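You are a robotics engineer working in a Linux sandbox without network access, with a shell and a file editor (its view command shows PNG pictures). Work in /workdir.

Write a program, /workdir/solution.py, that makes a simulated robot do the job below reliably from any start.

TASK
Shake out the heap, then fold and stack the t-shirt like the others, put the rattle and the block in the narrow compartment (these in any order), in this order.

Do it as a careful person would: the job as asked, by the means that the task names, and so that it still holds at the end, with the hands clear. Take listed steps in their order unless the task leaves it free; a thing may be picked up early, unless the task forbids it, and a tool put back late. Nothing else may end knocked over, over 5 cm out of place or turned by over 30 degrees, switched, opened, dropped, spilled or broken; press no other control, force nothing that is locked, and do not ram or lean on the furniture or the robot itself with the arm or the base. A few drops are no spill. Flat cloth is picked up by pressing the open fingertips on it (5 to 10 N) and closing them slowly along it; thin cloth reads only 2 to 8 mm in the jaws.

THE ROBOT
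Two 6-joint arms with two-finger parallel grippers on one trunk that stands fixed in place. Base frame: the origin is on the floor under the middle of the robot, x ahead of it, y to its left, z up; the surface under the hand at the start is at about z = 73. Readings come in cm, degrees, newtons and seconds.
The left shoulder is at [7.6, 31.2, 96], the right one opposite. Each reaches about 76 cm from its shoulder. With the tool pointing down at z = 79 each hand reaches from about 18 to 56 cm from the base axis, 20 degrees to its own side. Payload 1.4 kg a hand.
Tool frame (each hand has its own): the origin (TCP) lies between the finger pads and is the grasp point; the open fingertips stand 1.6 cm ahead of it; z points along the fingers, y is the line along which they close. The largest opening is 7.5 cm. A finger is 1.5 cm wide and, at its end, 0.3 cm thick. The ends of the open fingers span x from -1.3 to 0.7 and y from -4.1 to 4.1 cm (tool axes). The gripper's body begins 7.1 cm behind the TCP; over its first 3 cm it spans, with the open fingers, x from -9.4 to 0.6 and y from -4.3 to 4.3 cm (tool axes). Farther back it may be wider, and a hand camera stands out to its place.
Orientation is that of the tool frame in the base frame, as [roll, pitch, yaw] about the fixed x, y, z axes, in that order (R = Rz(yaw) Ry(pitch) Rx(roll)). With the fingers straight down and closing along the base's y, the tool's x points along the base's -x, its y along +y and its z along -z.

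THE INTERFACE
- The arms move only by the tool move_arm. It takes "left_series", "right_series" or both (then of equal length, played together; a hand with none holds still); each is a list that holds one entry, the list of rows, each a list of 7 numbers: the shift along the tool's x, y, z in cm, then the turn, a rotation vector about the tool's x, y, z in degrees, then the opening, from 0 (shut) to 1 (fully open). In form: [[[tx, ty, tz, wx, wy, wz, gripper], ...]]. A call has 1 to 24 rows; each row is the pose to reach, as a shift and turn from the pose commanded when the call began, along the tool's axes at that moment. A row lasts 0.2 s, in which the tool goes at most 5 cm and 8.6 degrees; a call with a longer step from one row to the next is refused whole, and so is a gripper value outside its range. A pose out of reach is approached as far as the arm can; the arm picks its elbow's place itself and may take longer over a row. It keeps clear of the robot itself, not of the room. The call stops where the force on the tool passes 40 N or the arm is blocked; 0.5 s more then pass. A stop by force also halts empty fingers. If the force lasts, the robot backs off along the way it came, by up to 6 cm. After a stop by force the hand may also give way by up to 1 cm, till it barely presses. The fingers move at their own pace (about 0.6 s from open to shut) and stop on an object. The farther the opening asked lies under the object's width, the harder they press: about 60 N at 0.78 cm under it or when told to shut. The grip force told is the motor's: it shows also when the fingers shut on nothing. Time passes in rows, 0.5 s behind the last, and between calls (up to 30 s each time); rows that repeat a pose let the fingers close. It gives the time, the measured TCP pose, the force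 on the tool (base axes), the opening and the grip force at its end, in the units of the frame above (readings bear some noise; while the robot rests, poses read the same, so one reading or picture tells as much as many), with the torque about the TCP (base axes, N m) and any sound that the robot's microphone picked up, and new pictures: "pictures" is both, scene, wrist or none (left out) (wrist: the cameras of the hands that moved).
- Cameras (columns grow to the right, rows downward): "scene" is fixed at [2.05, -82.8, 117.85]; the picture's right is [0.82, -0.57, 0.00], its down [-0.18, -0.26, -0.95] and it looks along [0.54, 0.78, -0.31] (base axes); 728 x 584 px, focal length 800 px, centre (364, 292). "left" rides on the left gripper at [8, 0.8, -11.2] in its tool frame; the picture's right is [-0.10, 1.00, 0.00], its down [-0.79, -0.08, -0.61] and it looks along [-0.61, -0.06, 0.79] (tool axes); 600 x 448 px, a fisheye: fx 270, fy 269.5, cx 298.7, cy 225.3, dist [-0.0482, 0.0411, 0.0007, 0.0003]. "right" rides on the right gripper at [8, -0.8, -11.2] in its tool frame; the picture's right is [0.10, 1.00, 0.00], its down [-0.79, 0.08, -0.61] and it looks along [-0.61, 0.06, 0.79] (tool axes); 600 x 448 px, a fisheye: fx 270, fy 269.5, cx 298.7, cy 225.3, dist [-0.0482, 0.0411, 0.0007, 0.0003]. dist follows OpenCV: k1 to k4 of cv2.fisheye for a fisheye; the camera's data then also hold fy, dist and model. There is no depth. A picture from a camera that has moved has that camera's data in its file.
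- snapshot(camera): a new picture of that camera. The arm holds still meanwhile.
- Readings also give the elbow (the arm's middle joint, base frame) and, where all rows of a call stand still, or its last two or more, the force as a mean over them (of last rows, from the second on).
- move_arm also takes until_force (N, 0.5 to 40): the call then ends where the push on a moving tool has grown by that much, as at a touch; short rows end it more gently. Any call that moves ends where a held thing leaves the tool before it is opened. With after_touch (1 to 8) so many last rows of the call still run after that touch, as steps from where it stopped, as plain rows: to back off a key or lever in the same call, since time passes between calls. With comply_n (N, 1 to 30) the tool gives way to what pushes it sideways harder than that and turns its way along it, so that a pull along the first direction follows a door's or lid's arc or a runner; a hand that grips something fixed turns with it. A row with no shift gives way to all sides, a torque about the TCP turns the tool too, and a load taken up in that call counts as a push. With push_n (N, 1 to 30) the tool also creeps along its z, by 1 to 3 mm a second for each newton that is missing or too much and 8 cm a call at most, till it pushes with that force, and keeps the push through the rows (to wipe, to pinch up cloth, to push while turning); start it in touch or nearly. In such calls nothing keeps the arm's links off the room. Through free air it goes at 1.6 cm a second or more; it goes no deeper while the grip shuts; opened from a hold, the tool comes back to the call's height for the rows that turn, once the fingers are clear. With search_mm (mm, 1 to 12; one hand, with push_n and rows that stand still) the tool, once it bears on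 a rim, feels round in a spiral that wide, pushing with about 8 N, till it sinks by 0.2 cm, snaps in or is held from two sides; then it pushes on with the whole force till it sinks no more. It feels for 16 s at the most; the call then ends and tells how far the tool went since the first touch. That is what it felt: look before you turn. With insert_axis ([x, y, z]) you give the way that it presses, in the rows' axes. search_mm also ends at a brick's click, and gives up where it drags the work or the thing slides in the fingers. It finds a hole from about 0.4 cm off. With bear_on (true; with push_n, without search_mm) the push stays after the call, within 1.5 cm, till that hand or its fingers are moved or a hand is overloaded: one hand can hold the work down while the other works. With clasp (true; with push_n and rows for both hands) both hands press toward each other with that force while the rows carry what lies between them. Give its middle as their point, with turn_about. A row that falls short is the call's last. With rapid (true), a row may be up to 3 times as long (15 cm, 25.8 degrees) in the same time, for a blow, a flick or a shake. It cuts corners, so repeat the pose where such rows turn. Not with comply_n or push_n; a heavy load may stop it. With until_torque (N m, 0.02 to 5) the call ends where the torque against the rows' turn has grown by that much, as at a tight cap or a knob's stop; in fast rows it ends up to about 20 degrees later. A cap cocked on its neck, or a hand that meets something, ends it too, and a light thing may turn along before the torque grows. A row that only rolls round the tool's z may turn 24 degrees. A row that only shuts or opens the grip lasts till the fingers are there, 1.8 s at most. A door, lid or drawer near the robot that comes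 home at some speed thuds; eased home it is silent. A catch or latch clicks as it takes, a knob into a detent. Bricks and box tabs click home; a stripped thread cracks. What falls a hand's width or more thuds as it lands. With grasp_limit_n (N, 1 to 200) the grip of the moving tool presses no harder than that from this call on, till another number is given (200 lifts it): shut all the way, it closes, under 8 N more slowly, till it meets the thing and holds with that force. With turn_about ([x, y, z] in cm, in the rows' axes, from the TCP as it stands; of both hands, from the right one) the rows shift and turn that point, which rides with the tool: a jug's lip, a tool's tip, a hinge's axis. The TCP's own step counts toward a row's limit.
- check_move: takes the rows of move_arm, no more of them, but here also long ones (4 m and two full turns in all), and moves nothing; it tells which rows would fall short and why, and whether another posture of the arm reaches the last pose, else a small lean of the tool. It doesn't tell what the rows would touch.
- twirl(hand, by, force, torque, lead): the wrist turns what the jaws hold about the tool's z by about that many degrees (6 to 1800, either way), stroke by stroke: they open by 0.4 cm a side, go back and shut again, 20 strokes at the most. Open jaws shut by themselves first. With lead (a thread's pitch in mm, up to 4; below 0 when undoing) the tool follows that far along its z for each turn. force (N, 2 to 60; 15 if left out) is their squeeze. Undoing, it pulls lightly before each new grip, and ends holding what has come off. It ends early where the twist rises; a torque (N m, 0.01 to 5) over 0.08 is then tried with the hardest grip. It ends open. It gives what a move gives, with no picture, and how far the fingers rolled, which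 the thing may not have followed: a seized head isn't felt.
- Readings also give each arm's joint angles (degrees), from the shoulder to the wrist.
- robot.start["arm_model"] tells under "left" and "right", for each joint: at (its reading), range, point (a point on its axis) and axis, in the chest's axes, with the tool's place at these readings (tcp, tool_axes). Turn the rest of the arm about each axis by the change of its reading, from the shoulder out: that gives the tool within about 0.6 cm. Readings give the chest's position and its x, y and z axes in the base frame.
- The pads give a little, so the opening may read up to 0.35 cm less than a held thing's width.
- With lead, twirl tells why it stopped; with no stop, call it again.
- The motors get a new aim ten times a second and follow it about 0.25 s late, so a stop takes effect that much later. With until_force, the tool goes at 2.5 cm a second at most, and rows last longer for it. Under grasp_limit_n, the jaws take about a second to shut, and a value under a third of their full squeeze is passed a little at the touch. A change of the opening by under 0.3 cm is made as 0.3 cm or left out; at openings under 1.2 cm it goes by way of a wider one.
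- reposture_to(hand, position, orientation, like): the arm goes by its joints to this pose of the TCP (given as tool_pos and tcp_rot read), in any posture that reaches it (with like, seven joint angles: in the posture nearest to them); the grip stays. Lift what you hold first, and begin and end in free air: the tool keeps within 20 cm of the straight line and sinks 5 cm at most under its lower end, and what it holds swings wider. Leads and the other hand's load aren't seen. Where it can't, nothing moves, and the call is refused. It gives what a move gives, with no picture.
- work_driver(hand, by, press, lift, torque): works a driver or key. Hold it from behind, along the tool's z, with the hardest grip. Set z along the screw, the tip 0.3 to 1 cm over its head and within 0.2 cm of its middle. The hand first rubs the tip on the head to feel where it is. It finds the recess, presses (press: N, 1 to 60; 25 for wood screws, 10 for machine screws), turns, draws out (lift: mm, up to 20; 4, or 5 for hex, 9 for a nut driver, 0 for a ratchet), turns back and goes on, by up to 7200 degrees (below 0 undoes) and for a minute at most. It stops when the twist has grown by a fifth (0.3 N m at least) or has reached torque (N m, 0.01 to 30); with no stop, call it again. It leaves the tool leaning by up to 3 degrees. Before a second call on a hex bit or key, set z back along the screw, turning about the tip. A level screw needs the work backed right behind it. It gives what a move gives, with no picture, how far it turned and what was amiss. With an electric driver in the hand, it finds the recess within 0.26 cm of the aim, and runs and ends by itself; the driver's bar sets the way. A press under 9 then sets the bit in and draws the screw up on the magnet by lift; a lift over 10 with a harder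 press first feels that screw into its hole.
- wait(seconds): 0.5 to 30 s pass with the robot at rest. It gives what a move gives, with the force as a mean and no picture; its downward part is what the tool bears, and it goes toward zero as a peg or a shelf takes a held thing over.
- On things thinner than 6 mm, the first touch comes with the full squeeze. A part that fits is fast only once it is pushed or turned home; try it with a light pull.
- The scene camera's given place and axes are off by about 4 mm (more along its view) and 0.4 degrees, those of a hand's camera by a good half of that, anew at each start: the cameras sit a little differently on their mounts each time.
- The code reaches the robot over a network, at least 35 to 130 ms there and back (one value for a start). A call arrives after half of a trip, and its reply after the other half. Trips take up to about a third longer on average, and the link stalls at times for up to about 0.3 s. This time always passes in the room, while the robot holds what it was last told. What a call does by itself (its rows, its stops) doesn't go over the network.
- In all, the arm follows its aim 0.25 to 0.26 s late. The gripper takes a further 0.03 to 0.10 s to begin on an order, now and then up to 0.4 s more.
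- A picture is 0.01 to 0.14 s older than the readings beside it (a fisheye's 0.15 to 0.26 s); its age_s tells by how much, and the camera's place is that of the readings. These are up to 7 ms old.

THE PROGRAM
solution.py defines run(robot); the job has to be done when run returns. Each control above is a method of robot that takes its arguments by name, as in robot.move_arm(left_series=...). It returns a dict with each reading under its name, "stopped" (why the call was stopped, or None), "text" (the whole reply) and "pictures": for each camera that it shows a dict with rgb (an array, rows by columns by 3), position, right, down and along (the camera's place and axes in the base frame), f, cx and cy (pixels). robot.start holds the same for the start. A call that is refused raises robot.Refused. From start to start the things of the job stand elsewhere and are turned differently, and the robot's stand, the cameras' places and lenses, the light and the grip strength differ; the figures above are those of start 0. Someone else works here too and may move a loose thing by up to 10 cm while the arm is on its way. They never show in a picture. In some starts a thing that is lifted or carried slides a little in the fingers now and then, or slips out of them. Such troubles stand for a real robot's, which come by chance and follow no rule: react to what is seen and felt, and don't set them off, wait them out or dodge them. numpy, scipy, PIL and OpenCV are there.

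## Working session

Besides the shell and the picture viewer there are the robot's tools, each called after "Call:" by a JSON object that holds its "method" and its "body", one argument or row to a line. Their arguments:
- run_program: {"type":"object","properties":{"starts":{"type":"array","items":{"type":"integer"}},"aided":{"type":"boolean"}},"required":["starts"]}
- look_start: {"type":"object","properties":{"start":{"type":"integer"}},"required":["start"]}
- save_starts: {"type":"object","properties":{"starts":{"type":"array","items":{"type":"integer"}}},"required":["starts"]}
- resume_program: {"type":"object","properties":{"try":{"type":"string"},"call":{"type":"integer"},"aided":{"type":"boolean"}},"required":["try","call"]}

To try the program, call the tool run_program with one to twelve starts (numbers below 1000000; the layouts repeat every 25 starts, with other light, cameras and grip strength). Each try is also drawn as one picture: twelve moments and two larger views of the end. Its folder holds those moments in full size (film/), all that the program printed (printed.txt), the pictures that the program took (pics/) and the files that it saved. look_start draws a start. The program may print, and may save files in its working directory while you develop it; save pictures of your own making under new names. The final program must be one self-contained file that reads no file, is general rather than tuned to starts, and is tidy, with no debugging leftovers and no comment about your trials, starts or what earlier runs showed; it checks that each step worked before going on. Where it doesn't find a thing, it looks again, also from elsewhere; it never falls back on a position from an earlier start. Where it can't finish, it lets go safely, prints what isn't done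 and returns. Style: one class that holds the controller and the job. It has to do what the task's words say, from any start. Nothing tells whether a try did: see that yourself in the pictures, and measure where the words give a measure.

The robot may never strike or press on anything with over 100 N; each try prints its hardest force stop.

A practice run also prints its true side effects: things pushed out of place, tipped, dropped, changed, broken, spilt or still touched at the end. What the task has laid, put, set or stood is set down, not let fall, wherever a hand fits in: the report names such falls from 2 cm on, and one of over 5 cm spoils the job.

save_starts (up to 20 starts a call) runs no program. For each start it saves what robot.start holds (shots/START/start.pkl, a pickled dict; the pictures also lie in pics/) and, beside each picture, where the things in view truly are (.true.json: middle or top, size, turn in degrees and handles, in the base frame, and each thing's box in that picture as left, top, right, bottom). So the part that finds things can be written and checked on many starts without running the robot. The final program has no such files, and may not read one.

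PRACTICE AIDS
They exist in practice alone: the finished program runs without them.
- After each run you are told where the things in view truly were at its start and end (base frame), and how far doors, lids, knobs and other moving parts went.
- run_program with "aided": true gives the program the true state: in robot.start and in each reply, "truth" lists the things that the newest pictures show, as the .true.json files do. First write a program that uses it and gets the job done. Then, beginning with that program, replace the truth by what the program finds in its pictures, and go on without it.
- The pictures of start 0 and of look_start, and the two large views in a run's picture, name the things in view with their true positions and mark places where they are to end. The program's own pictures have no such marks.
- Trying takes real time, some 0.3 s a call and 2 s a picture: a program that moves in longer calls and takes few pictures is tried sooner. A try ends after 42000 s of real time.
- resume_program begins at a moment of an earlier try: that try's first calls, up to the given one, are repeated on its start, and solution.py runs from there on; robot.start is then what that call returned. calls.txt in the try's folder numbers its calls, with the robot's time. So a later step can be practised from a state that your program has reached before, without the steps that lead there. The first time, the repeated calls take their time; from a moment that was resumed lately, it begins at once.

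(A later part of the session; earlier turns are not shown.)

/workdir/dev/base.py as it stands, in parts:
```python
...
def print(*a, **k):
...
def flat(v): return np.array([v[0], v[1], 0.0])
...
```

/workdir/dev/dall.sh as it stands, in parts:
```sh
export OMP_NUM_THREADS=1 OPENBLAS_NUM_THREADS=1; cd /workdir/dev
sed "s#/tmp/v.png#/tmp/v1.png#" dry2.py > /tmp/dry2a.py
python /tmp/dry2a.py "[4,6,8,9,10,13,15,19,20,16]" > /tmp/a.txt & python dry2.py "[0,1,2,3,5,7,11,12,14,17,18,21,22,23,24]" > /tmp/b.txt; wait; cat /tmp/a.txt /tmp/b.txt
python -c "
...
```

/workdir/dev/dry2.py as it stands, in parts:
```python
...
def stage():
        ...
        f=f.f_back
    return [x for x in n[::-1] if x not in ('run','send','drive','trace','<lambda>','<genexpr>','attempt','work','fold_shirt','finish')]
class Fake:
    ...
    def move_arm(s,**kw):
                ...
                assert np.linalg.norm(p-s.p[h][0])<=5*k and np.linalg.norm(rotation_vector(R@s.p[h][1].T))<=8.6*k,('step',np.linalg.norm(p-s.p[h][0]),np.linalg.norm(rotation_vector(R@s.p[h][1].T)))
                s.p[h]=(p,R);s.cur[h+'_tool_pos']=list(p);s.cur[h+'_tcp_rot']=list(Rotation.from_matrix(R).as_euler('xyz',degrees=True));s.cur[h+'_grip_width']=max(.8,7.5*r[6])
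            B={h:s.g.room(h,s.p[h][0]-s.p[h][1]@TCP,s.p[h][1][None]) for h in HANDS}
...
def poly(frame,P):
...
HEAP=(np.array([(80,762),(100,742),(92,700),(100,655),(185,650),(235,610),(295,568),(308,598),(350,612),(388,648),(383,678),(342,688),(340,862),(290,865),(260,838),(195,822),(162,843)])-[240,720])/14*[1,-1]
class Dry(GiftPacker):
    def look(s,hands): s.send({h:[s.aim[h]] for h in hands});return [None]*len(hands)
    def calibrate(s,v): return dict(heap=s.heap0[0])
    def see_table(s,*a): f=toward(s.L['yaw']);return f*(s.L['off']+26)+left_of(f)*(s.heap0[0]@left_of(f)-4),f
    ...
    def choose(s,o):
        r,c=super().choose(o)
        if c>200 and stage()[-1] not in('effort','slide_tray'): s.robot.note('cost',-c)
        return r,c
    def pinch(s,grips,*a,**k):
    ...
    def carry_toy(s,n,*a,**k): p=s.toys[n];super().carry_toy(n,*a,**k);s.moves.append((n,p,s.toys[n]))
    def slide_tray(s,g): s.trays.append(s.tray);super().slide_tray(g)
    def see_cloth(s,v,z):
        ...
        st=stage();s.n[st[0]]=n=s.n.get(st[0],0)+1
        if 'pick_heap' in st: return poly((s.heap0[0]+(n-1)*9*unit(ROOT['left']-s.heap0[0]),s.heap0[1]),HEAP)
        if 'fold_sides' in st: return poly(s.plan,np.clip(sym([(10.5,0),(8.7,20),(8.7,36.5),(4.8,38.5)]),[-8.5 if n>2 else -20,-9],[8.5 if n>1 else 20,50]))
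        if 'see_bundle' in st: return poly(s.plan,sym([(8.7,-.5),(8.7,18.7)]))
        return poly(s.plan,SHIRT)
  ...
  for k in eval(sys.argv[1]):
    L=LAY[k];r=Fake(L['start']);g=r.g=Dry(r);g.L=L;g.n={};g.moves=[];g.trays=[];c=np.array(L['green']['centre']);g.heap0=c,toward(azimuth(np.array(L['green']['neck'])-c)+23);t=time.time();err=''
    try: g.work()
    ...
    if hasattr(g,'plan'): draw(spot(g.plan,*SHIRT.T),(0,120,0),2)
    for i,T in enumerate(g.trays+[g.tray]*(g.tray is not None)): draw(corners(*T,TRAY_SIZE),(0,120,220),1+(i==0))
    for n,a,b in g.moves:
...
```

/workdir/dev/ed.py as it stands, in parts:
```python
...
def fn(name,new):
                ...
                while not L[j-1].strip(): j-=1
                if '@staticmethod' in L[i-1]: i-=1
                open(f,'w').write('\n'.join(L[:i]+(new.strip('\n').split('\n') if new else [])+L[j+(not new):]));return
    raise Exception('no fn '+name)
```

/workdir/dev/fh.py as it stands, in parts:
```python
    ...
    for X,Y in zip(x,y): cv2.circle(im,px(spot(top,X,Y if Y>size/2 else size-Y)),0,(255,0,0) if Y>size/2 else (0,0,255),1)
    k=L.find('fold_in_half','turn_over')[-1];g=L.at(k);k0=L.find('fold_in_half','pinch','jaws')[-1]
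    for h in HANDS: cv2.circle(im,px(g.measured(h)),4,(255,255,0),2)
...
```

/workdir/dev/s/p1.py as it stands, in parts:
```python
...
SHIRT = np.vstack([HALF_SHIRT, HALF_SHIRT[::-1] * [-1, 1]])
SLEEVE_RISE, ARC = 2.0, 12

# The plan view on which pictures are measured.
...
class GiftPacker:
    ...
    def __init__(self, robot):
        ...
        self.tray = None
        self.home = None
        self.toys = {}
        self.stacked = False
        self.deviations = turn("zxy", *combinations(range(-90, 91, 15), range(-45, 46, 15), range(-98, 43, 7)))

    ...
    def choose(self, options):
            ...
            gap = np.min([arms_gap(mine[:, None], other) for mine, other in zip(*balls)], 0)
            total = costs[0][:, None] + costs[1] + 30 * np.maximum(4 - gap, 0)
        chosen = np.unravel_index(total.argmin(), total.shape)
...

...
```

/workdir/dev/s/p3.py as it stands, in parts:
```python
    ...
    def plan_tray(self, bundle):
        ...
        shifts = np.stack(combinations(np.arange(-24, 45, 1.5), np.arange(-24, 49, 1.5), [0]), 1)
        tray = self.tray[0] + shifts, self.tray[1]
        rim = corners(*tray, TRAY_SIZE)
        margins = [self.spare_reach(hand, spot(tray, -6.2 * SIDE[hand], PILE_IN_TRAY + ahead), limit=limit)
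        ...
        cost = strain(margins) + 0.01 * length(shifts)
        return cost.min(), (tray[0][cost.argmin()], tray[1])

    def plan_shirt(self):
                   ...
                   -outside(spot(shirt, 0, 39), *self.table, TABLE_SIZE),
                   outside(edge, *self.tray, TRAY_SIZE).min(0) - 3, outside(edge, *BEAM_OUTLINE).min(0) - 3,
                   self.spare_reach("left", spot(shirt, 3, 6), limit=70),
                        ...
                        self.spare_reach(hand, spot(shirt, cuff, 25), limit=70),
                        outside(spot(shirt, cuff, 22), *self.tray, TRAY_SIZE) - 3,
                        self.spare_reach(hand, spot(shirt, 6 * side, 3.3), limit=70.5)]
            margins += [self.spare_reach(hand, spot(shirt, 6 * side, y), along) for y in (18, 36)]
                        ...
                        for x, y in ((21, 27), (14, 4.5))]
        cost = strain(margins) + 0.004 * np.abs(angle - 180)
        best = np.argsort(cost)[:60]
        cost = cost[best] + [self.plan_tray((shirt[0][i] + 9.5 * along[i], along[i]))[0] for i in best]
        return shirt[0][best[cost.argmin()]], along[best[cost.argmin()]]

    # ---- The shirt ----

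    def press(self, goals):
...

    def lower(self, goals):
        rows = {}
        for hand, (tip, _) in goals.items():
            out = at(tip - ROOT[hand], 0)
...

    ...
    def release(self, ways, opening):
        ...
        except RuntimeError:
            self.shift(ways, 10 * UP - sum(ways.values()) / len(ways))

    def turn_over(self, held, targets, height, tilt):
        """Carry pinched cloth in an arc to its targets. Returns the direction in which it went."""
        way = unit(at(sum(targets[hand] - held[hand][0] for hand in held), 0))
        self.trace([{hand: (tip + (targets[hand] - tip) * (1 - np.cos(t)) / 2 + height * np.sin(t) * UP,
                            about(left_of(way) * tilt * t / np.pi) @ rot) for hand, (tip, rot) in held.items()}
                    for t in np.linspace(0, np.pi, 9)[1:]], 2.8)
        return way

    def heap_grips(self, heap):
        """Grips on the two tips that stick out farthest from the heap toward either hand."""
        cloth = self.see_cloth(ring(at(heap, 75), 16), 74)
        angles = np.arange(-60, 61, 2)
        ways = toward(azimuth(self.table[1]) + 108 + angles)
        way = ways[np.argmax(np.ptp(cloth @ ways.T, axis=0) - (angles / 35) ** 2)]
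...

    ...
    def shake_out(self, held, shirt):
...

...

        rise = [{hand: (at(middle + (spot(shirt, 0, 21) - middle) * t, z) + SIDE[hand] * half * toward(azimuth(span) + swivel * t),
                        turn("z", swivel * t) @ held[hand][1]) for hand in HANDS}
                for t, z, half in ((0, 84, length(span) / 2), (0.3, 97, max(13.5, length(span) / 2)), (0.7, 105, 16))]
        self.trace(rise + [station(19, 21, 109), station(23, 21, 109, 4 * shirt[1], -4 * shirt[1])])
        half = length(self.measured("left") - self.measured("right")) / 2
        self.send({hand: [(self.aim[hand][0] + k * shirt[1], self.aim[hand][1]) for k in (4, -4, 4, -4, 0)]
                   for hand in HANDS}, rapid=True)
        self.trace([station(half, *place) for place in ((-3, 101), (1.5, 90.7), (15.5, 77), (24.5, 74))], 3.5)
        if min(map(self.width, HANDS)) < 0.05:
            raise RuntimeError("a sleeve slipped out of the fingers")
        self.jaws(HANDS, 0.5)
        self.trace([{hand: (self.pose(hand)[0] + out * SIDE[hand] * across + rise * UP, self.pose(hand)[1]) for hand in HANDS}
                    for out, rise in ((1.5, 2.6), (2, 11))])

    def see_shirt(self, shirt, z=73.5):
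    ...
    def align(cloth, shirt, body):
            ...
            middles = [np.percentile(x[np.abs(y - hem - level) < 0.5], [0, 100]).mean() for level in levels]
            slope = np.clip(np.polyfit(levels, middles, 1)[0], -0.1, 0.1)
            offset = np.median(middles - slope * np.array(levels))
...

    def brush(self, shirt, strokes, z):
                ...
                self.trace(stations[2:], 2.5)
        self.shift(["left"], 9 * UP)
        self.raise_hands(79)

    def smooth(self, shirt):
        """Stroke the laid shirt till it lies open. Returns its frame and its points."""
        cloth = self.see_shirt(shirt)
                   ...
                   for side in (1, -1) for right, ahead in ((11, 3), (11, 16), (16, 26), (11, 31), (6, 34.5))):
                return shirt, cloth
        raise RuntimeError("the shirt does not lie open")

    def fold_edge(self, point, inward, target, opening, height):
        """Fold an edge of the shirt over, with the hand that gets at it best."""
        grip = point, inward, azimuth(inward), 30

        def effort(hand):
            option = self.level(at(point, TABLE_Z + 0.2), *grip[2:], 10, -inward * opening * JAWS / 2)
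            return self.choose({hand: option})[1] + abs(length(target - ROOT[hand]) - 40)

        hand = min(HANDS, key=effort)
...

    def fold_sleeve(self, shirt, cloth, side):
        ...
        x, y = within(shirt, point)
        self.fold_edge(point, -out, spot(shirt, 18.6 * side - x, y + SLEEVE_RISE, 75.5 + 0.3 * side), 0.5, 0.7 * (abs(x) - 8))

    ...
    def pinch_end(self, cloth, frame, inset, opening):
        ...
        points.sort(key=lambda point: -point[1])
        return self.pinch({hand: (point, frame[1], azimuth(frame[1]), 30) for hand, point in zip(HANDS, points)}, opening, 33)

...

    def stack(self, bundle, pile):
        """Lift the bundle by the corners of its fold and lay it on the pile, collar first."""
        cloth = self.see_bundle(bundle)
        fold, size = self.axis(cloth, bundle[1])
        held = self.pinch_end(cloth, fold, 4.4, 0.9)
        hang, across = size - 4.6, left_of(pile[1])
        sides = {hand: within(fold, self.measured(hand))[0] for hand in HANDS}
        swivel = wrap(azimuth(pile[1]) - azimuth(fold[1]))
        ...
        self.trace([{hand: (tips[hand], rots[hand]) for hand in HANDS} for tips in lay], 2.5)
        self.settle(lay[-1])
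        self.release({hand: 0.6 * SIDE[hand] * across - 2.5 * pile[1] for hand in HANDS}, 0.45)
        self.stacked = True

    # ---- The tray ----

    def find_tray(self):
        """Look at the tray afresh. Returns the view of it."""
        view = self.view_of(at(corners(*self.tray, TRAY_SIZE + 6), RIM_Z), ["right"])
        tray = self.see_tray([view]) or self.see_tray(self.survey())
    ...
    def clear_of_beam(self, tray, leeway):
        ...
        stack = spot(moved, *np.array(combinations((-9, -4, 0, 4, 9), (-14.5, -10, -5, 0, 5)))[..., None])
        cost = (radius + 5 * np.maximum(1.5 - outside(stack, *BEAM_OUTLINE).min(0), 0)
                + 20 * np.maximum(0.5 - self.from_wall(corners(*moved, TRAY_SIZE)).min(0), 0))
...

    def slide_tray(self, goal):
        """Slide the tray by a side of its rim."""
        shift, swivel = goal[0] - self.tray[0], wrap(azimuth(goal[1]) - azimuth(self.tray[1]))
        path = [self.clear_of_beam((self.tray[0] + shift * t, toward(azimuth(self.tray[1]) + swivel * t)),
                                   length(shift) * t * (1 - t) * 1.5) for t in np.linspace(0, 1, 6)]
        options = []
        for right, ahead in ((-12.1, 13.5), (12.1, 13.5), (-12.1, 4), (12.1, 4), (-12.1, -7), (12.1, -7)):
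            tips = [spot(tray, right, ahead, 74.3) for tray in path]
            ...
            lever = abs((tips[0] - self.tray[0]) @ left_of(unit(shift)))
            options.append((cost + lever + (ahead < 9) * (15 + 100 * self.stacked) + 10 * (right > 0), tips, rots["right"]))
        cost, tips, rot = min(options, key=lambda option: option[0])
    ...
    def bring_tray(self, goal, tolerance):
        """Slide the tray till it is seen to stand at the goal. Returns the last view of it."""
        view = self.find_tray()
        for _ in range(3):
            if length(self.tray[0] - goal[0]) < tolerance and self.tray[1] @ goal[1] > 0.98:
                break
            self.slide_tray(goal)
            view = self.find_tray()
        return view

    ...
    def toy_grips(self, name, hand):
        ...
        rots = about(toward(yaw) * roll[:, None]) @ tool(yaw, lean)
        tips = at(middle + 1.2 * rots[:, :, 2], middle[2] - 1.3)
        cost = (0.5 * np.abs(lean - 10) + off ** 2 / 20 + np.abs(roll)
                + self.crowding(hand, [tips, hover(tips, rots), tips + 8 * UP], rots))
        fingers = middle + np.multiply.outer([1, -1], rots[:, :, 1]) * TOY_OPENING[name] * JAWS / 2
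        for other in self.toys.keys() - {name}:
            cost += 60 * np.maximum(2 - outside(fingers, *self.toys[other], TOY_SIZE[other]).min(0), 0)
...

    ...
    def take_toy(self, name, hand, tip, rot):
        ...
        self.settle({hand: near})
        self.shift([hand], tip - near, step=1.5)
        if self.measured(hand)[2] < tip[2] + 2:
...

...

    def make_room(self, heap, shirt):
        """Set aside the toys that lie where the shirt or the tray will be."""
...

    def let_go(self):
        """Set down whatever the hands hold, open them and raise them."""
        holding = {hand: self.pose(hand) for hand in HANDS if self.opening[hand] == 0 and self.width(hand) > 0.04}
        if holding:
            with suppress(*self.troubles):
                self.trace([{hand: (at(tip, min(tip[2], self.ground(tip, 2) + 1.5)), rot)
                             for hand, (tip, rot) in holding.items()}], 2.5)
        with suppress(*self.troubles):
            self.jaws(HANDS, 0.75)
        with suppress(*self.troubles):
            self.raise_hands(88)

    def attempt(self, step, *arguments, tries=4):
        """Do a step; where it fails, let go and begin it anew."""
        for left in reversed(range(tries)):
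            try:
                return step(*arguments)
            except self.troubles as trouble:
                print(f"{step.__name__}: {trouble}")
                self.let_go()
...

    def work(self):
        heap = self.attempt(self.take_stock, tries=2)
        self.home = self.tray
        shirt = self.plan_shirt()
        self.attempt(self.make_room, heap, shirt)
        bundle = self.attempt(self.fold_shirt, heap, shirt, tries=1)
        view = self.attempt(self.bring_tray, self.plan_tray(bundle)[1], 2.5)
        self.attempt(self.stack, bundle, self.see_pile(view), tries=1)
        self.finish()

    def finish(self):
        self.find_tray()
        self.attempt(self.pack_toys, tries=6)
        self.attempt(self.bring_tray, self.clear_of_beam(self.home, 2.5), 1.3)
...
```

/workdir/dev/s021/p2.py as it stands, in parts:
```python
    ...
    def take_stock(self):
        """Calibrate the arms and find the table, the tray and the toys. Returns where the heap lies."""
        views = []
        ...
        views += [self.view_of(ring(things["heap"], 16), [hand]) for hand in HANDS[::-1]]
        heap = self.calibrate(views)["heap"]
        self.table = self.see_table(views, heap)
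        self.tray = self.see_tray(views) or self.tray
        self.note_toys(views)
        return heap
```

View /tmp/v.png

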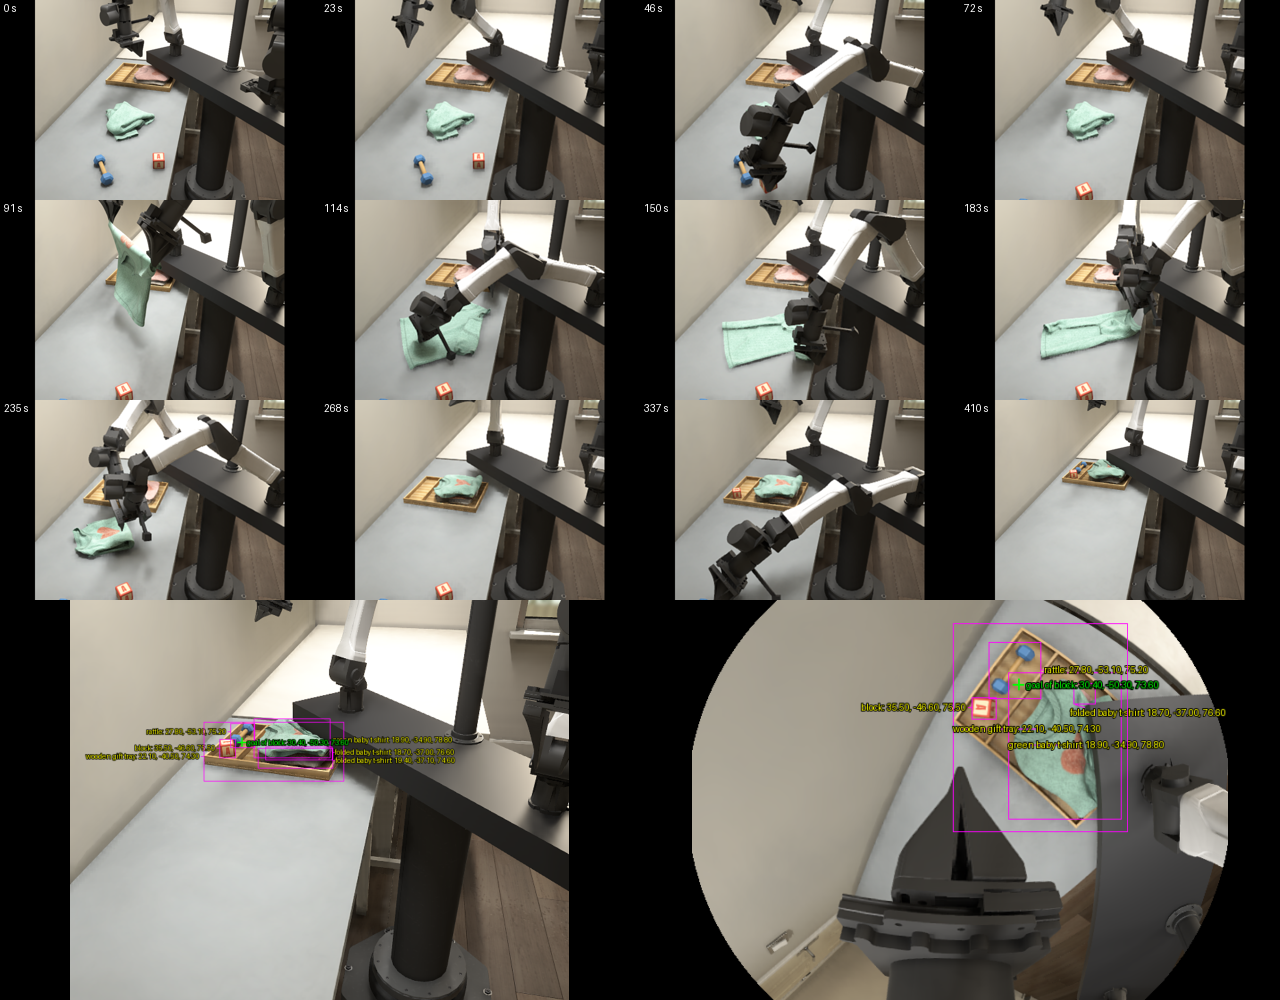

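```bash
cd /workdir/dev; python - <<'E'
from ed import *
rep("SLEEVE_RISE, ARC = 2.0, 12\n","")
rep("        self.home = None\n","        self.home = None\n        self.heap = None\n")
fn('travel','''
    def route(self, ends, lead, height):
        """Close stations between joint readings, over what lies between. With a lead, that side's hand goes first."""
        count = 3 * (1 + int((1 + abs(lead)) * max(np.abs(b - a).max() for a, b in ends.values()) / 18))
        stations = [{} for _ in range(count)]
        for hand, (a, b) in ends.items():
            start, end = self.pose(hand, a)[0], self.pose(hand, b)[0]
            clear = min(height, min(start[2], end[2]) + length(end - start))
            times = (1 + abs(lead)) * np.arange(1, count + 1) / count + min(0, lead * SIDE[hand])
            for station, t in zip(stations, np.clip(times, 0, 1)):
                tip, rot = self.pose(hand, a + (b - a) * t)
                if 0 < t < 1:
                    tip = self.within_reach(hand, at(tip, max(tip[2], clear, self.ground(tip, 12) + 5)), 8)
                station[hand] = tip, rot
        return stations

    def apart(self, station):
        """The gap between the arms at a station; a hand that it doesn't name stays where it is."""
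        poses = {hand: station.get(hand) or self.pose(hand) for hand in HANDS}
        return arms_gap(*(self.room(hand, tip, rot[None])[1][0] for hand, (tip, rot) in poses.items()))

    def travel(self, goals, height=91):
        """Go to poses in free air, joint by joint, with the timing that keeps the arms apart."""
        ends = {hand: (self.joints(hand), self.postures(hand, [goal], [self.balls(hand) + FAR])[0][0])
                for hand, goal in goals.items()}
        routes = []
        for lead in (0, 0.5, -0.5, 1, -1) if len(goals) == 2 else (0,):
            stations = self.route(ends, lead, height)
            routes.append((min(map(self.apart, stations)), stations[2::3]))
            if routes[-1][0] > min(8, self.apart({}), self.apart(stations[-1])) - 0.5:
                break
        self.trace(max(routes, key=lambda route: route[0])[1])

    def ease(self, hand):
        """Back an arm away from whatever it has come too close to."""
        for _ in range(4):
            q = self.joints(hand) + np.stack(combinations(*[(0, -5, 5)] * 4, [0], [0]), 1)
            tips, rots = map(np.array, zip(*(self.pose(hand, joints) for joints in q)))
            _, balls, gap = self.room(hand, tips, rots)
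            score = (np.minimum(arms_gap(balls, self.balls(OTHER[hand])), 7) + np.minimum(gap, 0.5)
                     + np.minimum(tips[:, 2] - tips[0, 2], 0) - 0.05 * np.linalg.norm(tips - tips[0], axis=1))
            if score.argmax() == 0:
                break
            self.drive({hand: q[[score.argmax()]]}, 2.5)
''')
rep("30 * np.maximum(4 - gap, 0)","20 * np.maximum(4.5 - gap, 0) ** 2")
rep('''        heap = self.calibrate(views)["heap"]
        self.table = self.see_table(views, heap)
        self.tray = self.see_tray(views) or self.tray
        self.note_toys(views)
        return heap''','''        self.heap = self.calibrate(views).get("heap", things["heap"])
        self.table = self.see_table(views, self.heap)
        self.home = self.tray = self.see_tray(views) or self.tray
        self.note_toys(views)''')
rep("find the table, the tray and the toys. Returns where the heap lies.","find the table, the heap, the tray and the toys.")
# planning
rep("        tray = self.tray[0] + shifts, self.tray[1]\n","        tray = self.tray[0] + shifts, toward(max(azimuth(self.tray[1]), min(azimuth(bundle[1]) - 45, -10)))\n")
rep("return cost.min(), (tray[0][cost.argmin()], tray[1])","return cost.min(), (tray[0][cost.argmin()], tray[1])")
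rep("outside(edge, *self.tray, TRAY_SIZE).min(0) - 3, outside(edge, *BEAM_OUTLINE).min(0) - 3,","outside(edge, *BEAM_OUTLINE).min(0) - 3,")
rep("                        outside(spot(shirt, cuff, 22), *self.tray, TRAY_SIZE) - 3,\n","")
rep("        cost = strain(margins) + 0.004 * np.abs(angle - 180)\n",
"""        moving_tray = np.minimum(strain([outside(edge, *self.tray, TRAY_SIZE).min(0) - 4]), 1)
        cost = strain(margins) + moving_tray + 0.004 * np.abs(angle - 180)
""")
rep('''    # ---- The shirt ----
''','''    def plan_aside(self, shirt):
        """The nearest place along the table at which the tray leaves the fingers room around the shirt."""
        tray = self.tray[0] - np.outer([0, *range(5, 26)], left_of(self.table[1])), self.tray[1]
        gap = outside(spot(shirt, *SHIRT.T[..., None]), *tray, TRAY_SIZE).min(0)
        enough = (gap > 8) | (gap[0] > 5) | (outside(tray[0], *self.table, TABLE_SIZE) > -14) | (gap == gap[-1])
        return tray[0][enough.argmax()], tray[1]

    # ---- The shirt ----
''')
fn('press','')
rep('''    def lower(self, goals):
''','''    def lower(self, goals):
        """Come down on the table from above, till the fingertips press with a few newtons."""
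''')
fn('pinch','''
    def pinch_poses(self, grips, opening, lean):
        """Poses for grips, and their cost. A grip is (point of the inner fingertip, way inward, closing azimuth, slack)."""
        outward = {hand: -grip[1] * opening * JAWS / 2 for hand, grip in grips.items()}
        rots, cost = self.choose({hand: self.level(at(point, TABLE_Z + 0.2), closing, slack, lean, outward[hand])
                                  for hand, (point, _, closing, slack) in grips.items()})
        return {hand: (grips[hand][0] + rot[:, 1] * (rot[:, 1] @ outward[hand]), rot) for hand, rot in rots.items()}, cost

    def pinch(self, grips, opening, lean, least=0.14):
        """Pinch cloth, and again farther in where the jaws hold less than they should. Returns the hands' poses."""
        goals, cost = self.pinch_poses(grips, opening, lean)
        if cost > NO_ROOM:
            raise RuntimeError("the shirt is out of reach")
        self.opening.update(dict.fromkeys(grips, opening))
        self.reach({hand: (at(tip, TABLE_Z + 7.5), rot) for hand, (tip, rot) in goals.items()})
        empty = list(grips)
        for again in range(3):
            if again:
                self.jaws(empty, opening)
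                goals.update({hand: (goals[hand][0] + 0.8 * grips[hand][1], goals[hand][1]) for hand in empty})
                self.trace([{hand: (at(goals[hand][0], TABLE_Z + 5), goals[hand][1]) for hand in empty}])
            self.lower({hand: goals[hand] for hand in empty})
            self.jaws(empty, 0.0)
            empty = [hand for hand in grips if self.width(hand) < least - 0.03 * again]
            if not empty:
                return {hand: (at(tip, TABLE_Z + 0.5), rot) for hand, (tip, rot) in goals.items()}
        raise RuntimeError("the cloth could not be pinched")

    def shake(self, hands, swing):
        self.send({hand: [(self.aim[hand][0] + k * swing, self.aim[hand][1]) for k in (1, -1, 1, -1, 0)]
                   for hand in hands}, rapid=True)
''')
rep('''            self.shift(ways, 10 * UP - sum(ways.values()) / len(ways))
''','''            self.shift(ways, 10 * UP - sum(ways.values()) / len(ways))
        self.shake_off(ways)

    def shake_off(self, hands):
        """Make sure that no cloth clings to the raised fingers."""
        for _ in range(4):
            self.jaws(hands, 0.0)
            hands = [hand for hand in hands if self.width(hand) > 0.05]
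            if not hands:
                return
            self.jaws(hands, 0.75)
            self.shake(hands, 6 * UP)
        raise RuntimeError("the cloth clings to a finger")
''')
fn('turn_over','''
    def turn_over(self, held, targets, height, tilt):
        """Carry pinched cloth in an arc to its targets, or else back. Returns the direction in which it went."""
        way = unit(at(sum(targets[hand] - held[hand][0] for hand in held), 0))
        try:
            self.trace([{hand: (tip + (targets[hand] - tip) * (1 - np.cos(t)) / 2 + height * np.sin(t) * UP,
                                about(left_of(way) * tilt * t / np.pi) @ rot) for hand, (tip, rot) in held.items()}
                        for t in np.linspace(0, np.pi, 9)[1:]], 2.8)
        except RuntimeError:
            self.trace([{hand: (tip + rise * UP, rot) for hand, (tip, rot) in held.items()} for rise in (4, 1)], 2.8)
            raise
        return way
''')
fn('heap_grips','''
    def heap_grips(self):
        """Grips on the two tips that stick out farthest from the heap toward either hand."""
        cloth = self.see_cloth(ring(at(self.heap, 75), 16), 74)
        angles = np.arange(-60, 61, 2)
        ways = toward(azimuth(self.table[1]) + 108 + angles)
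        way = ways[np.argmax(np.ptp(cloth @ ways.T, axis=0) - (angles / 35) ** 2)]
        left, right = farthest(cloth, way), farthest(cloth, -way)
        way = unit(left - right)
        cuff = cloth[length(cloth - left - 1.7 * left_of(way)) < 3].mean(0) - 0.5 * way
        inward = -toward(azimuth(way) + 22)
        return {"left": (cuff, inward, azimuth(inward), 90),
                "right": (right + 1.55 * way - 0.45 * left_of(way), 0 * way, azimuth(way) + 80, 45)}
''')
fn('pick_heap','''
    def pick_heap(self):
        """Take the heap by both sleeves, after passing the left one over if the left hand can't reach it."""
        for _ in range(3):
            grips = self.heap_grips()
            cuff, inward, _, _ = grips["left"]
            if length(cuff - ROOT["left"]) < 65:
                break
            tip, rot = self.pinch({"right": grips["left"]}, 0.45, 10)["right"]
            pull = unit(unit(at(ROOT["left"] - cuff, 0)) - 0.5 * inward) * (length(cuff - ROOT["left"]) - 59)
            self.trace([{"right": (tip + pull * t + 1.2 * UP, rot)} for t in (0.2, 1)], 2.5)
            self.release({"right": 1.5 * unit(pull)}, 0.4)
            self.heap = self.heap + pull / 2
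        held = self.pinch(grips, 0.55, 15)
        self.heap = None
        return held

    def pick_sleeves(self, shirt):
        """Take a badly laid shirt by its outermost ends, to shake it out once more."""
        cloth, grips = self.see_shirt(shirt), {}
        for hand in HANDS:
            out = spot((0, shirt[1]), 0.97 * SIDE[hand], 0.26, 0)
            grips[hand] = cloth[length(cloth - farthest(cloth, out)) < 3.7].mean(0), -out, azimuth(out), 90
        return self.pinch(grips, 0.55, 15)
''')
rep('''        self.trace(rise + [station(19, 21, 109), station(23, 21, 109, 4 * shirt[1], -4 * shirt[1])])
''','''        self.trace(rise + [station(max(19, length(span) / 2), 21, 109), station(23, 21, 109, 4 * shirt[1], -4 * shirt[1])])
''')
rep('''        rise = [{hand: (at(middle + (spot(shirt, 0, 21) - middle) * t, z) + SIDE[hand] * half * toward(azimuth(span) + swivel * t),
                        turn("z", swivel * t) @ held[hand][1]) for hand in HANDS}
                for t, z, half in ((0, 84, length(span) / 2), (0.3, 97, max(13.5, length(span) / 2)), (0.7, 105, 16))]''',
'''        rise = [{hand: (at(middle + (spot(shirt, 0, 21) - middle) * t, z)
                        + SIDE[hand] * max(half, length(span) / 2) * toward(azimuth(span) + swivel * t),
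                        turn("z", swivel * t) @ held[hand][1]) for hand in HANDS}
                for t, z, half in ((0, 84, 0), (0.3, 97, 13.5), (0.7, 105, 16))]''')
rep('''        self.send({hand: [(self.aim[hand][0] + k * shirt[1], self.aim[hand][1]) for k in (4, -4, 4, -4, 0)]
                   for hand in HANDS}, rapid=True)
''','''        self.shake(HANDS, 4 * shirt[1])
''')
rep('''        self.jaws(HANDS, 0.5)
        self.trace([{hand: (self.pose(hand)[0] + out * SIDE[hand] * across + rise * UP, self.pose(hand)[1]) for hand in HANDS}
                    for out, rise in ((1.5, 2.6), (2, 11))])
''','''        self.release({hand: 0.3 * SIDE[hand] * across for hand in HANDS}, 0.5)
''')
rep("middles, 1)[0], -0.1, 0.1)","middles, 1)[0], -0.12, 0.12)")
rep('''        self.shift(["left"], 9 * UP)
        self.raise_hands(79)
''','''        self.trace([{"right": (spot(shirt, *place, z + 7), rots["right"])} for place in (strokes[-1][1], (-8, 27))])
        self.shift(["left"], 9 * UP)
''')
fn('smooth','''
    @staticmethod
    def covers(cloth, shirt, *places):
        """Whether there is cloth at these places of the shirt's frame, and at their mirror images."""
        return all(length(cloth - spot(shirt, side * right, ahead)).min() < 0.5 for side in (1, -1) for right, ahead in places)

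    def smooth(self, shirt):
        """Stroke the laid shirt till it lies open. Returns its frame and its points."""
        cloth = self.see_shirt(shirt)
        if not self.covers(cloth, shirt, (9, 8), (9, 18)):
            raise RuntimeError("the shirt did not fall open")
        for z in (74.1, 73.8, 73.5):
            shirt = self.align(cloth, shirt, 15)
            self.brush(shirt, [((-2.8, 10), (-5, 39)), ((-2, 15), (21, 33.5))], z)
            cloth = self.see_shirt(shirt)
            shirt = self.align(cloth, shirt, 19)
            if self.covers(cloth, shirt, (11, 3), (11, 16), (16, 26), (11, 31), (6, 34.5)):
                return shirt, cloth
        raise RuntimeError("the shirt does not lie open")

    def spread(self, shirt):
        """Shake the shirt out and lay it flat. Returns its frame and its points."""
        self.shake_out(self.pick_sleeves(shirt) if self.heap is None else self.pick_heap(), shirt)
        return self.smooth(shirt)
''')
fn('fold_edge','''
    def fold_edge(self, point, inward, target, opening, height):
        """Fold an edge of the shirt over, with the hand that gets at it best."""
        grip = point, inward, azimuth(inward), 30
        hand = min(HANDS, key=lambda hand: self.pinch_poses({hand: grip}, opening, 10)[1] + abs(length(target - ROOT[hand]) - 40))
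        way = self.turn_over(self.pinch({hand: grip}, opening, 10), {hand: target}, height, 48)
        self.release({hand: way * (1 + height / 6)}, 0.3)
''')
rep("spot(shirt, 18.6 * side - x, y + SLEEVE_RISE, 75.5 + 0.3 * side)","spot(shirt, 18.3 * side - 1.3 - x, y + 1, 75.5 + 0.3 * side)")
fn('fold_sides','''
    def fold_sides(self, shirt):
        """Fold in the sleeves, then the sides near the hem, till a straight strip is left. Returns its points."""
        folded = []
        for _ in range(8):
            cloth = self.see_shirt(shirt, 73.8)
            x, y = within(shirt, cloth)
            y -= y.min()
            if y.max() < 31:
                raise RuntimeError("the shirt is crumpled")
            chest = x[np.abs(y - 26) < 3]
            sleeves = [side for side in (-1, 1) if np.max(side * chest) > 14]
            for side in sleeves:
                self.fold_sleeve(shirt, cloth, side)
            if sleeves:
                continue
            middle = chest.mean()
            widths = {side: np.percentile(side * (x[y < 14] - middle), 99.7) for side in (1, -1)}
            if sum(widths.values()) < max(17, np.ptp(chest) - 1) + 1 + 0.6 * max(0, len(folded) - 1):
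                return cloth
            side = max(widths, key=lambda side: widths[side] - 0.8 * folded.count(side))
            folded.append(side)
            out = -side * left_of(shirt[1])
            level = max(4.5, y[(y < 14) & (side * (x - middle) > min(8.3, widths[side] - 1))].mean())
            point = farthest(cloth[np.abs(y - level) < 0.7], out) - 3.2 * out
            self.fold_edge(point, -out, spot(shirt, middle + 5.3 * side, within(shirt, point)[1], 74.6), 0.7, 3.5)
        raise RuntimeError("the shirt's sides stick out")
''')
rep('''        return self.pinch({hand: (point, frame[1], azimuth(frame[1]), 30) for hand, point in zip(HANDS, points)}, opening, 33)''',
'''        grips = {hand: (point, frame[1], azimuth(frame[1]), 30) for hand, point in zip(HANDS, points)}
        return self.pinch(grips, opening, 33, 0.19)''')
fn('fold_in_half','''
    def fold(self, shirt):
        """Fold the sides in and lay the shoulders over onto the hem, so that the collar shows. Returns the bundle's frame."""
        cloth = self.fold_sides(shirt)
        top, size = self.axis(cloth, -shirt[1])
        held = self.pinch_end(cloth, top, 3.8, 0.65)
        targets = {hand: spot(top, 1.03 * within(top, tip)[0], size - 4.3, 75.3) for hand, (tip, _) in held.items()}
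        way = self.turn_over(held, targets, 11, 0)
        self.release(dict.fromkeys(HANDS, 4 * way), 0.4)
        return spot(top, 0, size - PILE_SIZE[0] / 2), top[1]
''')
fn('see_bundle','''
    def see_bundle(self, bundle, z):
        return self.see_cloth(at(corners(*bundle, PILE_SIZE + 6), z), z)
''')
rep('''    def stack(self, bundle, pile):
        """Lift the bundle by the corners of its fold and lay it on the pile, collar first."""
        cloth = self.see_bundle(bundle)
        fold, size = self.axis(cloth, bundle[1])
''','''    def stack(self, bundle, pile):
        """Lift the bundle by the corners of its fold and lay it on the pile, collar first."""
        cloth = self.see_bundle(bundle, 74.5)
        fold, size = self.axis(cloth, bundle[1])
        if abs(size - PILE_SIZE[0]) > 6 or outside(cloth, *self.tray, TRAY_SIZE).min() < -2:
            raise RuntimeError("no folded shirt lies beside the tray")
''')
rep('''        self.settle(lay[-1])
        self.release({hand: 0.6 * SIDE[hand] * across - 2.5 * pile[1] for hand in HANDS}, 0.45)
        self.stacked = True
''','''        self.settle(lay[-1])
        self.release({hand: 0.6 * SIDE[hand] * across - 2.5 * pile[1] for hand in HANDS}, 0.45)
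        self.stacked = True

    def check_stack(self, pile):
        edges = np.percentile(within(pile, self.see_bundle(pile, PILE_Z + 1.6)), [0.3, 99.7], axis=1)
        if np.abs(edges - np.outer([-0.5, 0.5], PILE_SIZE[::-1])).max() > 2.5:
            raise RuntimeError("the shirt's edges are off those of the pile")
''')
rep("cost = (radius + 5 * np.maximum(1.5 - outside(stack, *BEAM_OUTLINE).min(0), 0)","cost = (radius + 4 * np.maximum(1.5 - outside(stack, *BEAM_OUTLINE), 0).sum(0)")
rep('''    def slide_tray(self, goal):
        """Slide the tray by a side of its rim."""
        shift, swivel = goal[0] - self.tray[0], wrap(azimuth(goal[1]) - azimuth(self.tray[1]))
        path = [self.clear_of_beam((self.tray[0] + shift * t, toward(azimuth(self.tray[1]) + swivel * t)),
                                   length(shift) * t * (1 - t) * 1.5) for t in np.linspace(0, 1, 6)]
        options = []
''','''    def tray_path(self, start, goal):
        shift, swivel = goal[0] - start[0], wrap(azimuth(goal[1]) - azimuth(start[1]))
        return [self.clear_of_beam((start[0] + shift * t, toward(azimuth(start[1]) + swivel * t)),
                                   length(shift) * t * (1 - t) * 1.5) for t in np.linspace(0, 1, 6)]

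    def slide_tray(self, goal):
        """Slide the tray by a side of its rim."""
        shift, swivel = goal[0] - self.tray[0], wrap(azimuth(goal[1]) - azimuth(self.tray[1]))
        path, options = self.tray_path(self.tray, goal), []
''')
rep('''            options.append((cost + lever + (ahead < 9) * (15 + 100 * self.stacked) + 10 * (right > 0), tips, rots["right"]))''',
'''            cost += lever + (ahead < 9) * (15 + 100 * self.stacked) + 10 * (right > 0)
            if self.heap is not None:
                cost += 30 * max(0, 17 - length(tips[0] - self.heap))
            options.append((cost, tips, rots["right"]))''')
rep('''        """Slide the tray till it is seen to stand at the goal. Returns the last view of it."""
        view = self.find_tray()
        for _ in range(3):
            if length(self.tray[0] - goal[0]) < tolerance and self.tray[1] @ goal[1] > 0.98:
                break
            self.slide_tray(goal)
            view = self.find_tray()
        return view''','''        """Slide the tray till it is seen to stand at the goal. Returns the last view of it."""
        for slides in range(5):
            if slides:
                self.slide_tray(goal)
            view = self.find_tray()
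            if length(self.tray[0] - goal[0]) < tolerance * (1 + slides / 5) and self.tray[1] @ goal[1] > 0.98:
                return view
        raise RuntimeError("the tray did not get to its place")''')
rep('''        tips = at(middle + 1.2 * rots[:, :, 2], middle[2] - 1.3)
''','''        spans = rots[:, :, 1] * TOY_OPENING[name] * JAWS / 2
        tips = at(middle + 1.2 * rots[:, :, 2], np.maximum(middle[2] - 1.25, TABLE_Z + 0.15 + np.abs(spans[:, 2:])))
''')
rep('''        fingers = middle + np.multiply.outer([1, -1], rots[:, :, 1]) * TOY_OPENING[name] * JAWS / 2
''','''        fingers = middle + np.array([spans, -spans])
        cost += 60 * np.maximum(1.5 - np.abs(outside(fingers, *self.tray, TRAY_SIZE)).min(0), 0)
''')
rep("self.shift([hand], tip - near, step=1.5)","self.shift([hand], tip - near, step=1.0)")
fn('make_room','''
    def make_room(self, shirt):
        """Set aside the toys that lie where the shirt or the tray will be, and the tray if it is in the way."""
        aside, near = self.plan_aside(shirt), self.plan_tray((spot(shirt, 0, 9.5), shirt[1]))[1]
        taken = [(spot(shirt, 0, 10), shirt[1], (20, 32)), (spot(shirt, 0, 28), shirt[1], (22, 48)),
                 (self.heap, self.table[1], (22, 24))]
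        taken += [(*tray, TRAY_SIZE) for tray in self.tray_path(aside, near)]
        self.find_missing()
        names = [name for name, toy in self.toys.items()
                 if min(outside(corners(*toy, TOY_SIZE[name]), *area).min() for area in taken) < 3]
        while names:
            name = self.easiest(names)
            self.carry_toy(name, self.free_places(name, taken, self.toys[name][0]))
            names.remove(name)
        if length(aside[0] - self.tray[0]) > 3:
            self.bring_tray(aside, 2)
''')
fn('let_go','''
    def let_go(self):
        """Set down whatever the hands hold, open them and raise them."""
        holding = {hand: self.pose(hand) for hand in HANDS if self.opening[hand] == 0 and self.width(hand) > 0.04}
        if holding:
            with suppress(*self.troubles):
                self.trace([{hand: (at(tip, min(tip[2], self.ground(tip, 2) + 1.5)), rot)
                             for hand, (tip, rot) in holding.items()}], 2.5)
        for hand in holding:
            with suppress(*self.troubles):
                self.jaws([hand], min(1.0, (self.width(hand) + 2.5) / JAWS))
        for hand in HANDS:
            with suppress(*self.troubles):
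                self.shift([hand], max(0, 82 - self.pose(hand)[0][2]) * UP, step=2.5)
            with suppress(*self.troubles):
                self.ease(hand)
        with suppress(*self.troubles):
            self.shift(HANDS, 7 * UP)
''')
fn('raise_hands','')
fn('fold_shirt','''
    def stack_shirt(self):
        shirt = self.plan_shirt()
        self.attempt(self.make_room, shirt)
        bundle = self.attempt(self.fold, self.attempt(self.spread, shirt), tries=3)
        pile = self.see_pile(self.attempt(self.bring_tray, self.plan_tray(bundle)[1], 2))
        self.attempt(self.stack, bundle, pile, tries=3)
        self.check_stack(pile)
''')
fn('work','''
    def fill_compartment(self):
        self.attempt(self.find_tray, tries=2)
        self.attempt(self.pack_toys, tries=6)

    def return_tray(self):
        self.attempt(self.bring_tray, self.clear_of_beam(self.home, 3), 0.9, tries=2)
''')
fn('finish','''
    def work(self):
        """Do the job part by part, and tell what is left undone."""
        for part, what in ((self.take_stock, "finding the things"),
                           (self.stack_shirt, "folding and stacking the shirt neatly"),
                           (self.fill_compartment, "putting the toys in the compartment"),
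                           (self.return_tray, "putting the tray back")):
            try:
                part()
            except self.troubles as trouble:
                print(f"Not done: {what} ({trouble}).")
                self.let_go()
''')
rep('''        for part, what in ((self.take_stock, "finding the things"),
                           (self.stack_shirt,''','''        try:
            self.attempt(self.take_stock, tries=2)
        except self.troubles as trouble:
            print(f"Not done: the whole job ({trouble}).")
            return
        for part, what in ((self.stack_shirt,''')
rep('''"""Stroke the laid shirt till it lies open. Returns its frame and its points."""''','''"""Stroke the laid shirt till it lies open. Returns its frame."""''')
rep("                return shirt, cloth\n","                return shirt\n")
rep("lay it flat. Returns its frame and its points.","lay it flat. Returns its frame.")
E
sed -i 's/fold_in_half/fold/g' fh.py; python - <<'E'
import re
t=open('/workdir/dev/dry2.py').read()
t=t.replace("'work','fold_shirt','finish')","'work','stack_shirt','spread','fill_compartment')").replace("max(.8,7.5*r[6])","max(0 if 'shake_off' in stage() else .8,7.5*r[6])")
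t=t.replace("        if 'fold_sides' in st: return poly","        if 'check_stack' in st: return poly(s.pile(),sym([(9,-10),(9,10)]))\n        if 'fold_sides' in st and n>1: return poly").replace("-8.5 if n>2 else -20,-9],[8.5 if n>1","-8.3 if n>3 else -20,-9],[8.3 if n>2")
t=t.replace("stage()[-1] not in('effort','slide_tray')","'slide_tray' not in stage() and stage()[-2:-1]!=['fold_edge']")
t=t.replace("        r,c=super().choose(o)\n","""        r,c=super().choose(o)
        if stage()==['stack']: s.robot.notes['lay']='/'.join('%d:%d'%(np.degrees(np.arccos(np.clip(r[h]@o[h][1][np.argmin(o[h][2])].T@left_of(s.tray[1])@left_of(s.tray[1]),-1,1))),np.degrees(np.arccos(-r[h][2,2]))) for h in HANDS)
""")
t=t.replace("class Dry(GiftPacker):\n","class Dry(GiftPacker):\n    def attempt(s,f,*a,tries=0): s.troubles=();return f(*a)\n").replace("s.trays.append(s.tray);","s.trays.append(s.tray);s.paths+=s.tray_path(s.tray,g);").replace("g.trays=[];","g.trays=[];g.paths=[];").replace("    for i,T in enumerate(g.trays","    for T in g.paths: draw(corners(*T,TRAY_SIZE),(200,230,255))\n    for i,T in enumerate(g.trays")
open('/workdir/dev/dry2.py','w').write(t)
E
bash dall.sh
```

```text
4 a 225 T 322+18 toys 4 fold=5/5,g6.9 stack=5/15,g4.8 lay=12:53/0:18 
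6 a 220 T 353+21 toys 5 fold=0/0,g5.4 stack=0/15,g5.3 lay=6:48/0:22 
8 a 220 T 355+19 toys 4 fold=0/5,g5.4 stack=10/10,g5.1 lay=4:46/0:14 
9 a 220 T 321+19 toys 5 fold=5/15,g5.8 stack=0/5,g5.4 lay=0:38/0:21 
10 a 225 T 352+20 toys 4 fold=0/5,g6.5 stack=5/15,g4.3 lay=6:47/0:14 
13 a 225 T 328+20 toys 4 fold=0/0,g6.2 stack=5/15,g4.8 lay=5:47/0:17 
15 a 225 T 335+17 toys 4 fold=0/0,g6.2 stack=5/15,g5.0 lay=5:47/0:17 
19 a 225 T 363+17 toys 4 fold=0/5,g5.3 stack=10/15,g4.0 lay=11:53/0:10 
20 a 215 T 350+16 toys 4 fold=0/0,g5.8 stack=0/5,g5.5 lay=5:48/0:17 
16 a 180 T 311+15 toys 4 fold=0/0,g6.8 stack=0/0,g7.8 lay=6:40/14:34 
0 a 170 T 348+21 toys 6 fold=0/0,g7.2 stack=0/0,g7.9 lay=6:40/12:24 
1 a 170 T 343+22 toys 6 fold=0/0,g7.2 stack=0/0,g7.1 lay=3:38/0:30 
2 a 180 T 351+20 toys 6 fold=10/15,g9.3 stack=0/0,g7.8 lay=0:34/11:24 
3 a 180 T 345+19 toys 5 fold=15/10,g9.5 stack=0/0,g7.5 lay=0:34/11:24 
5 a 180 T 339+21 toys 6 fold=0/0,g6.8 stack=0/0,g7.8 lay=4:39/0:34 
7 a 180 T 346+19 toys 6 fold=0/0,g6.8 stack=0/0,g7.8 lay=0:34/0:34 
11 a 175 T 321+18 toys 6 fold=0/0,g7.0 stack=0/0,g7.9 lay=0:34/12:23 
12 a 175 T 329+17 toys 5 fold=0/0,g6.9 stack=0/0,g8.0 lay=0:34/12:24 
14 a 180 T 338+16 toys 6 fold=15/10,g9.5 stack=0/0,g7.5 lay=0:33/0:34 
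17 a 170 T 322+16 toys 5 fold=0/0,g7.2 stack=0/0,g7.1 lay=0:34/0:30 
18 a 180 T 340+17 toys 4 fold=0/0,g7.0 stack=0/0,g7.5 lay=0:34/0:34 
21 a 180 T 338+17 toys 6 fold=10/15,g9.3 stack=0/0,g7.8 lay=0:34/0:34 
22 a 180 T 332+17 toys 5 fold=0/0,g6.8 stack=0/0,g7.8 lay=6:40/12:23 
23 a 170 T 324+17 toys 5 fold=0/0,g7.0 stack=0/0,g7.9 lay=4:38/0:34 
24 a 180 T 328+16 toys 4 fold=15/10,g9.3 stack=0/0,g7.8 lay=0:34/0:34 
```

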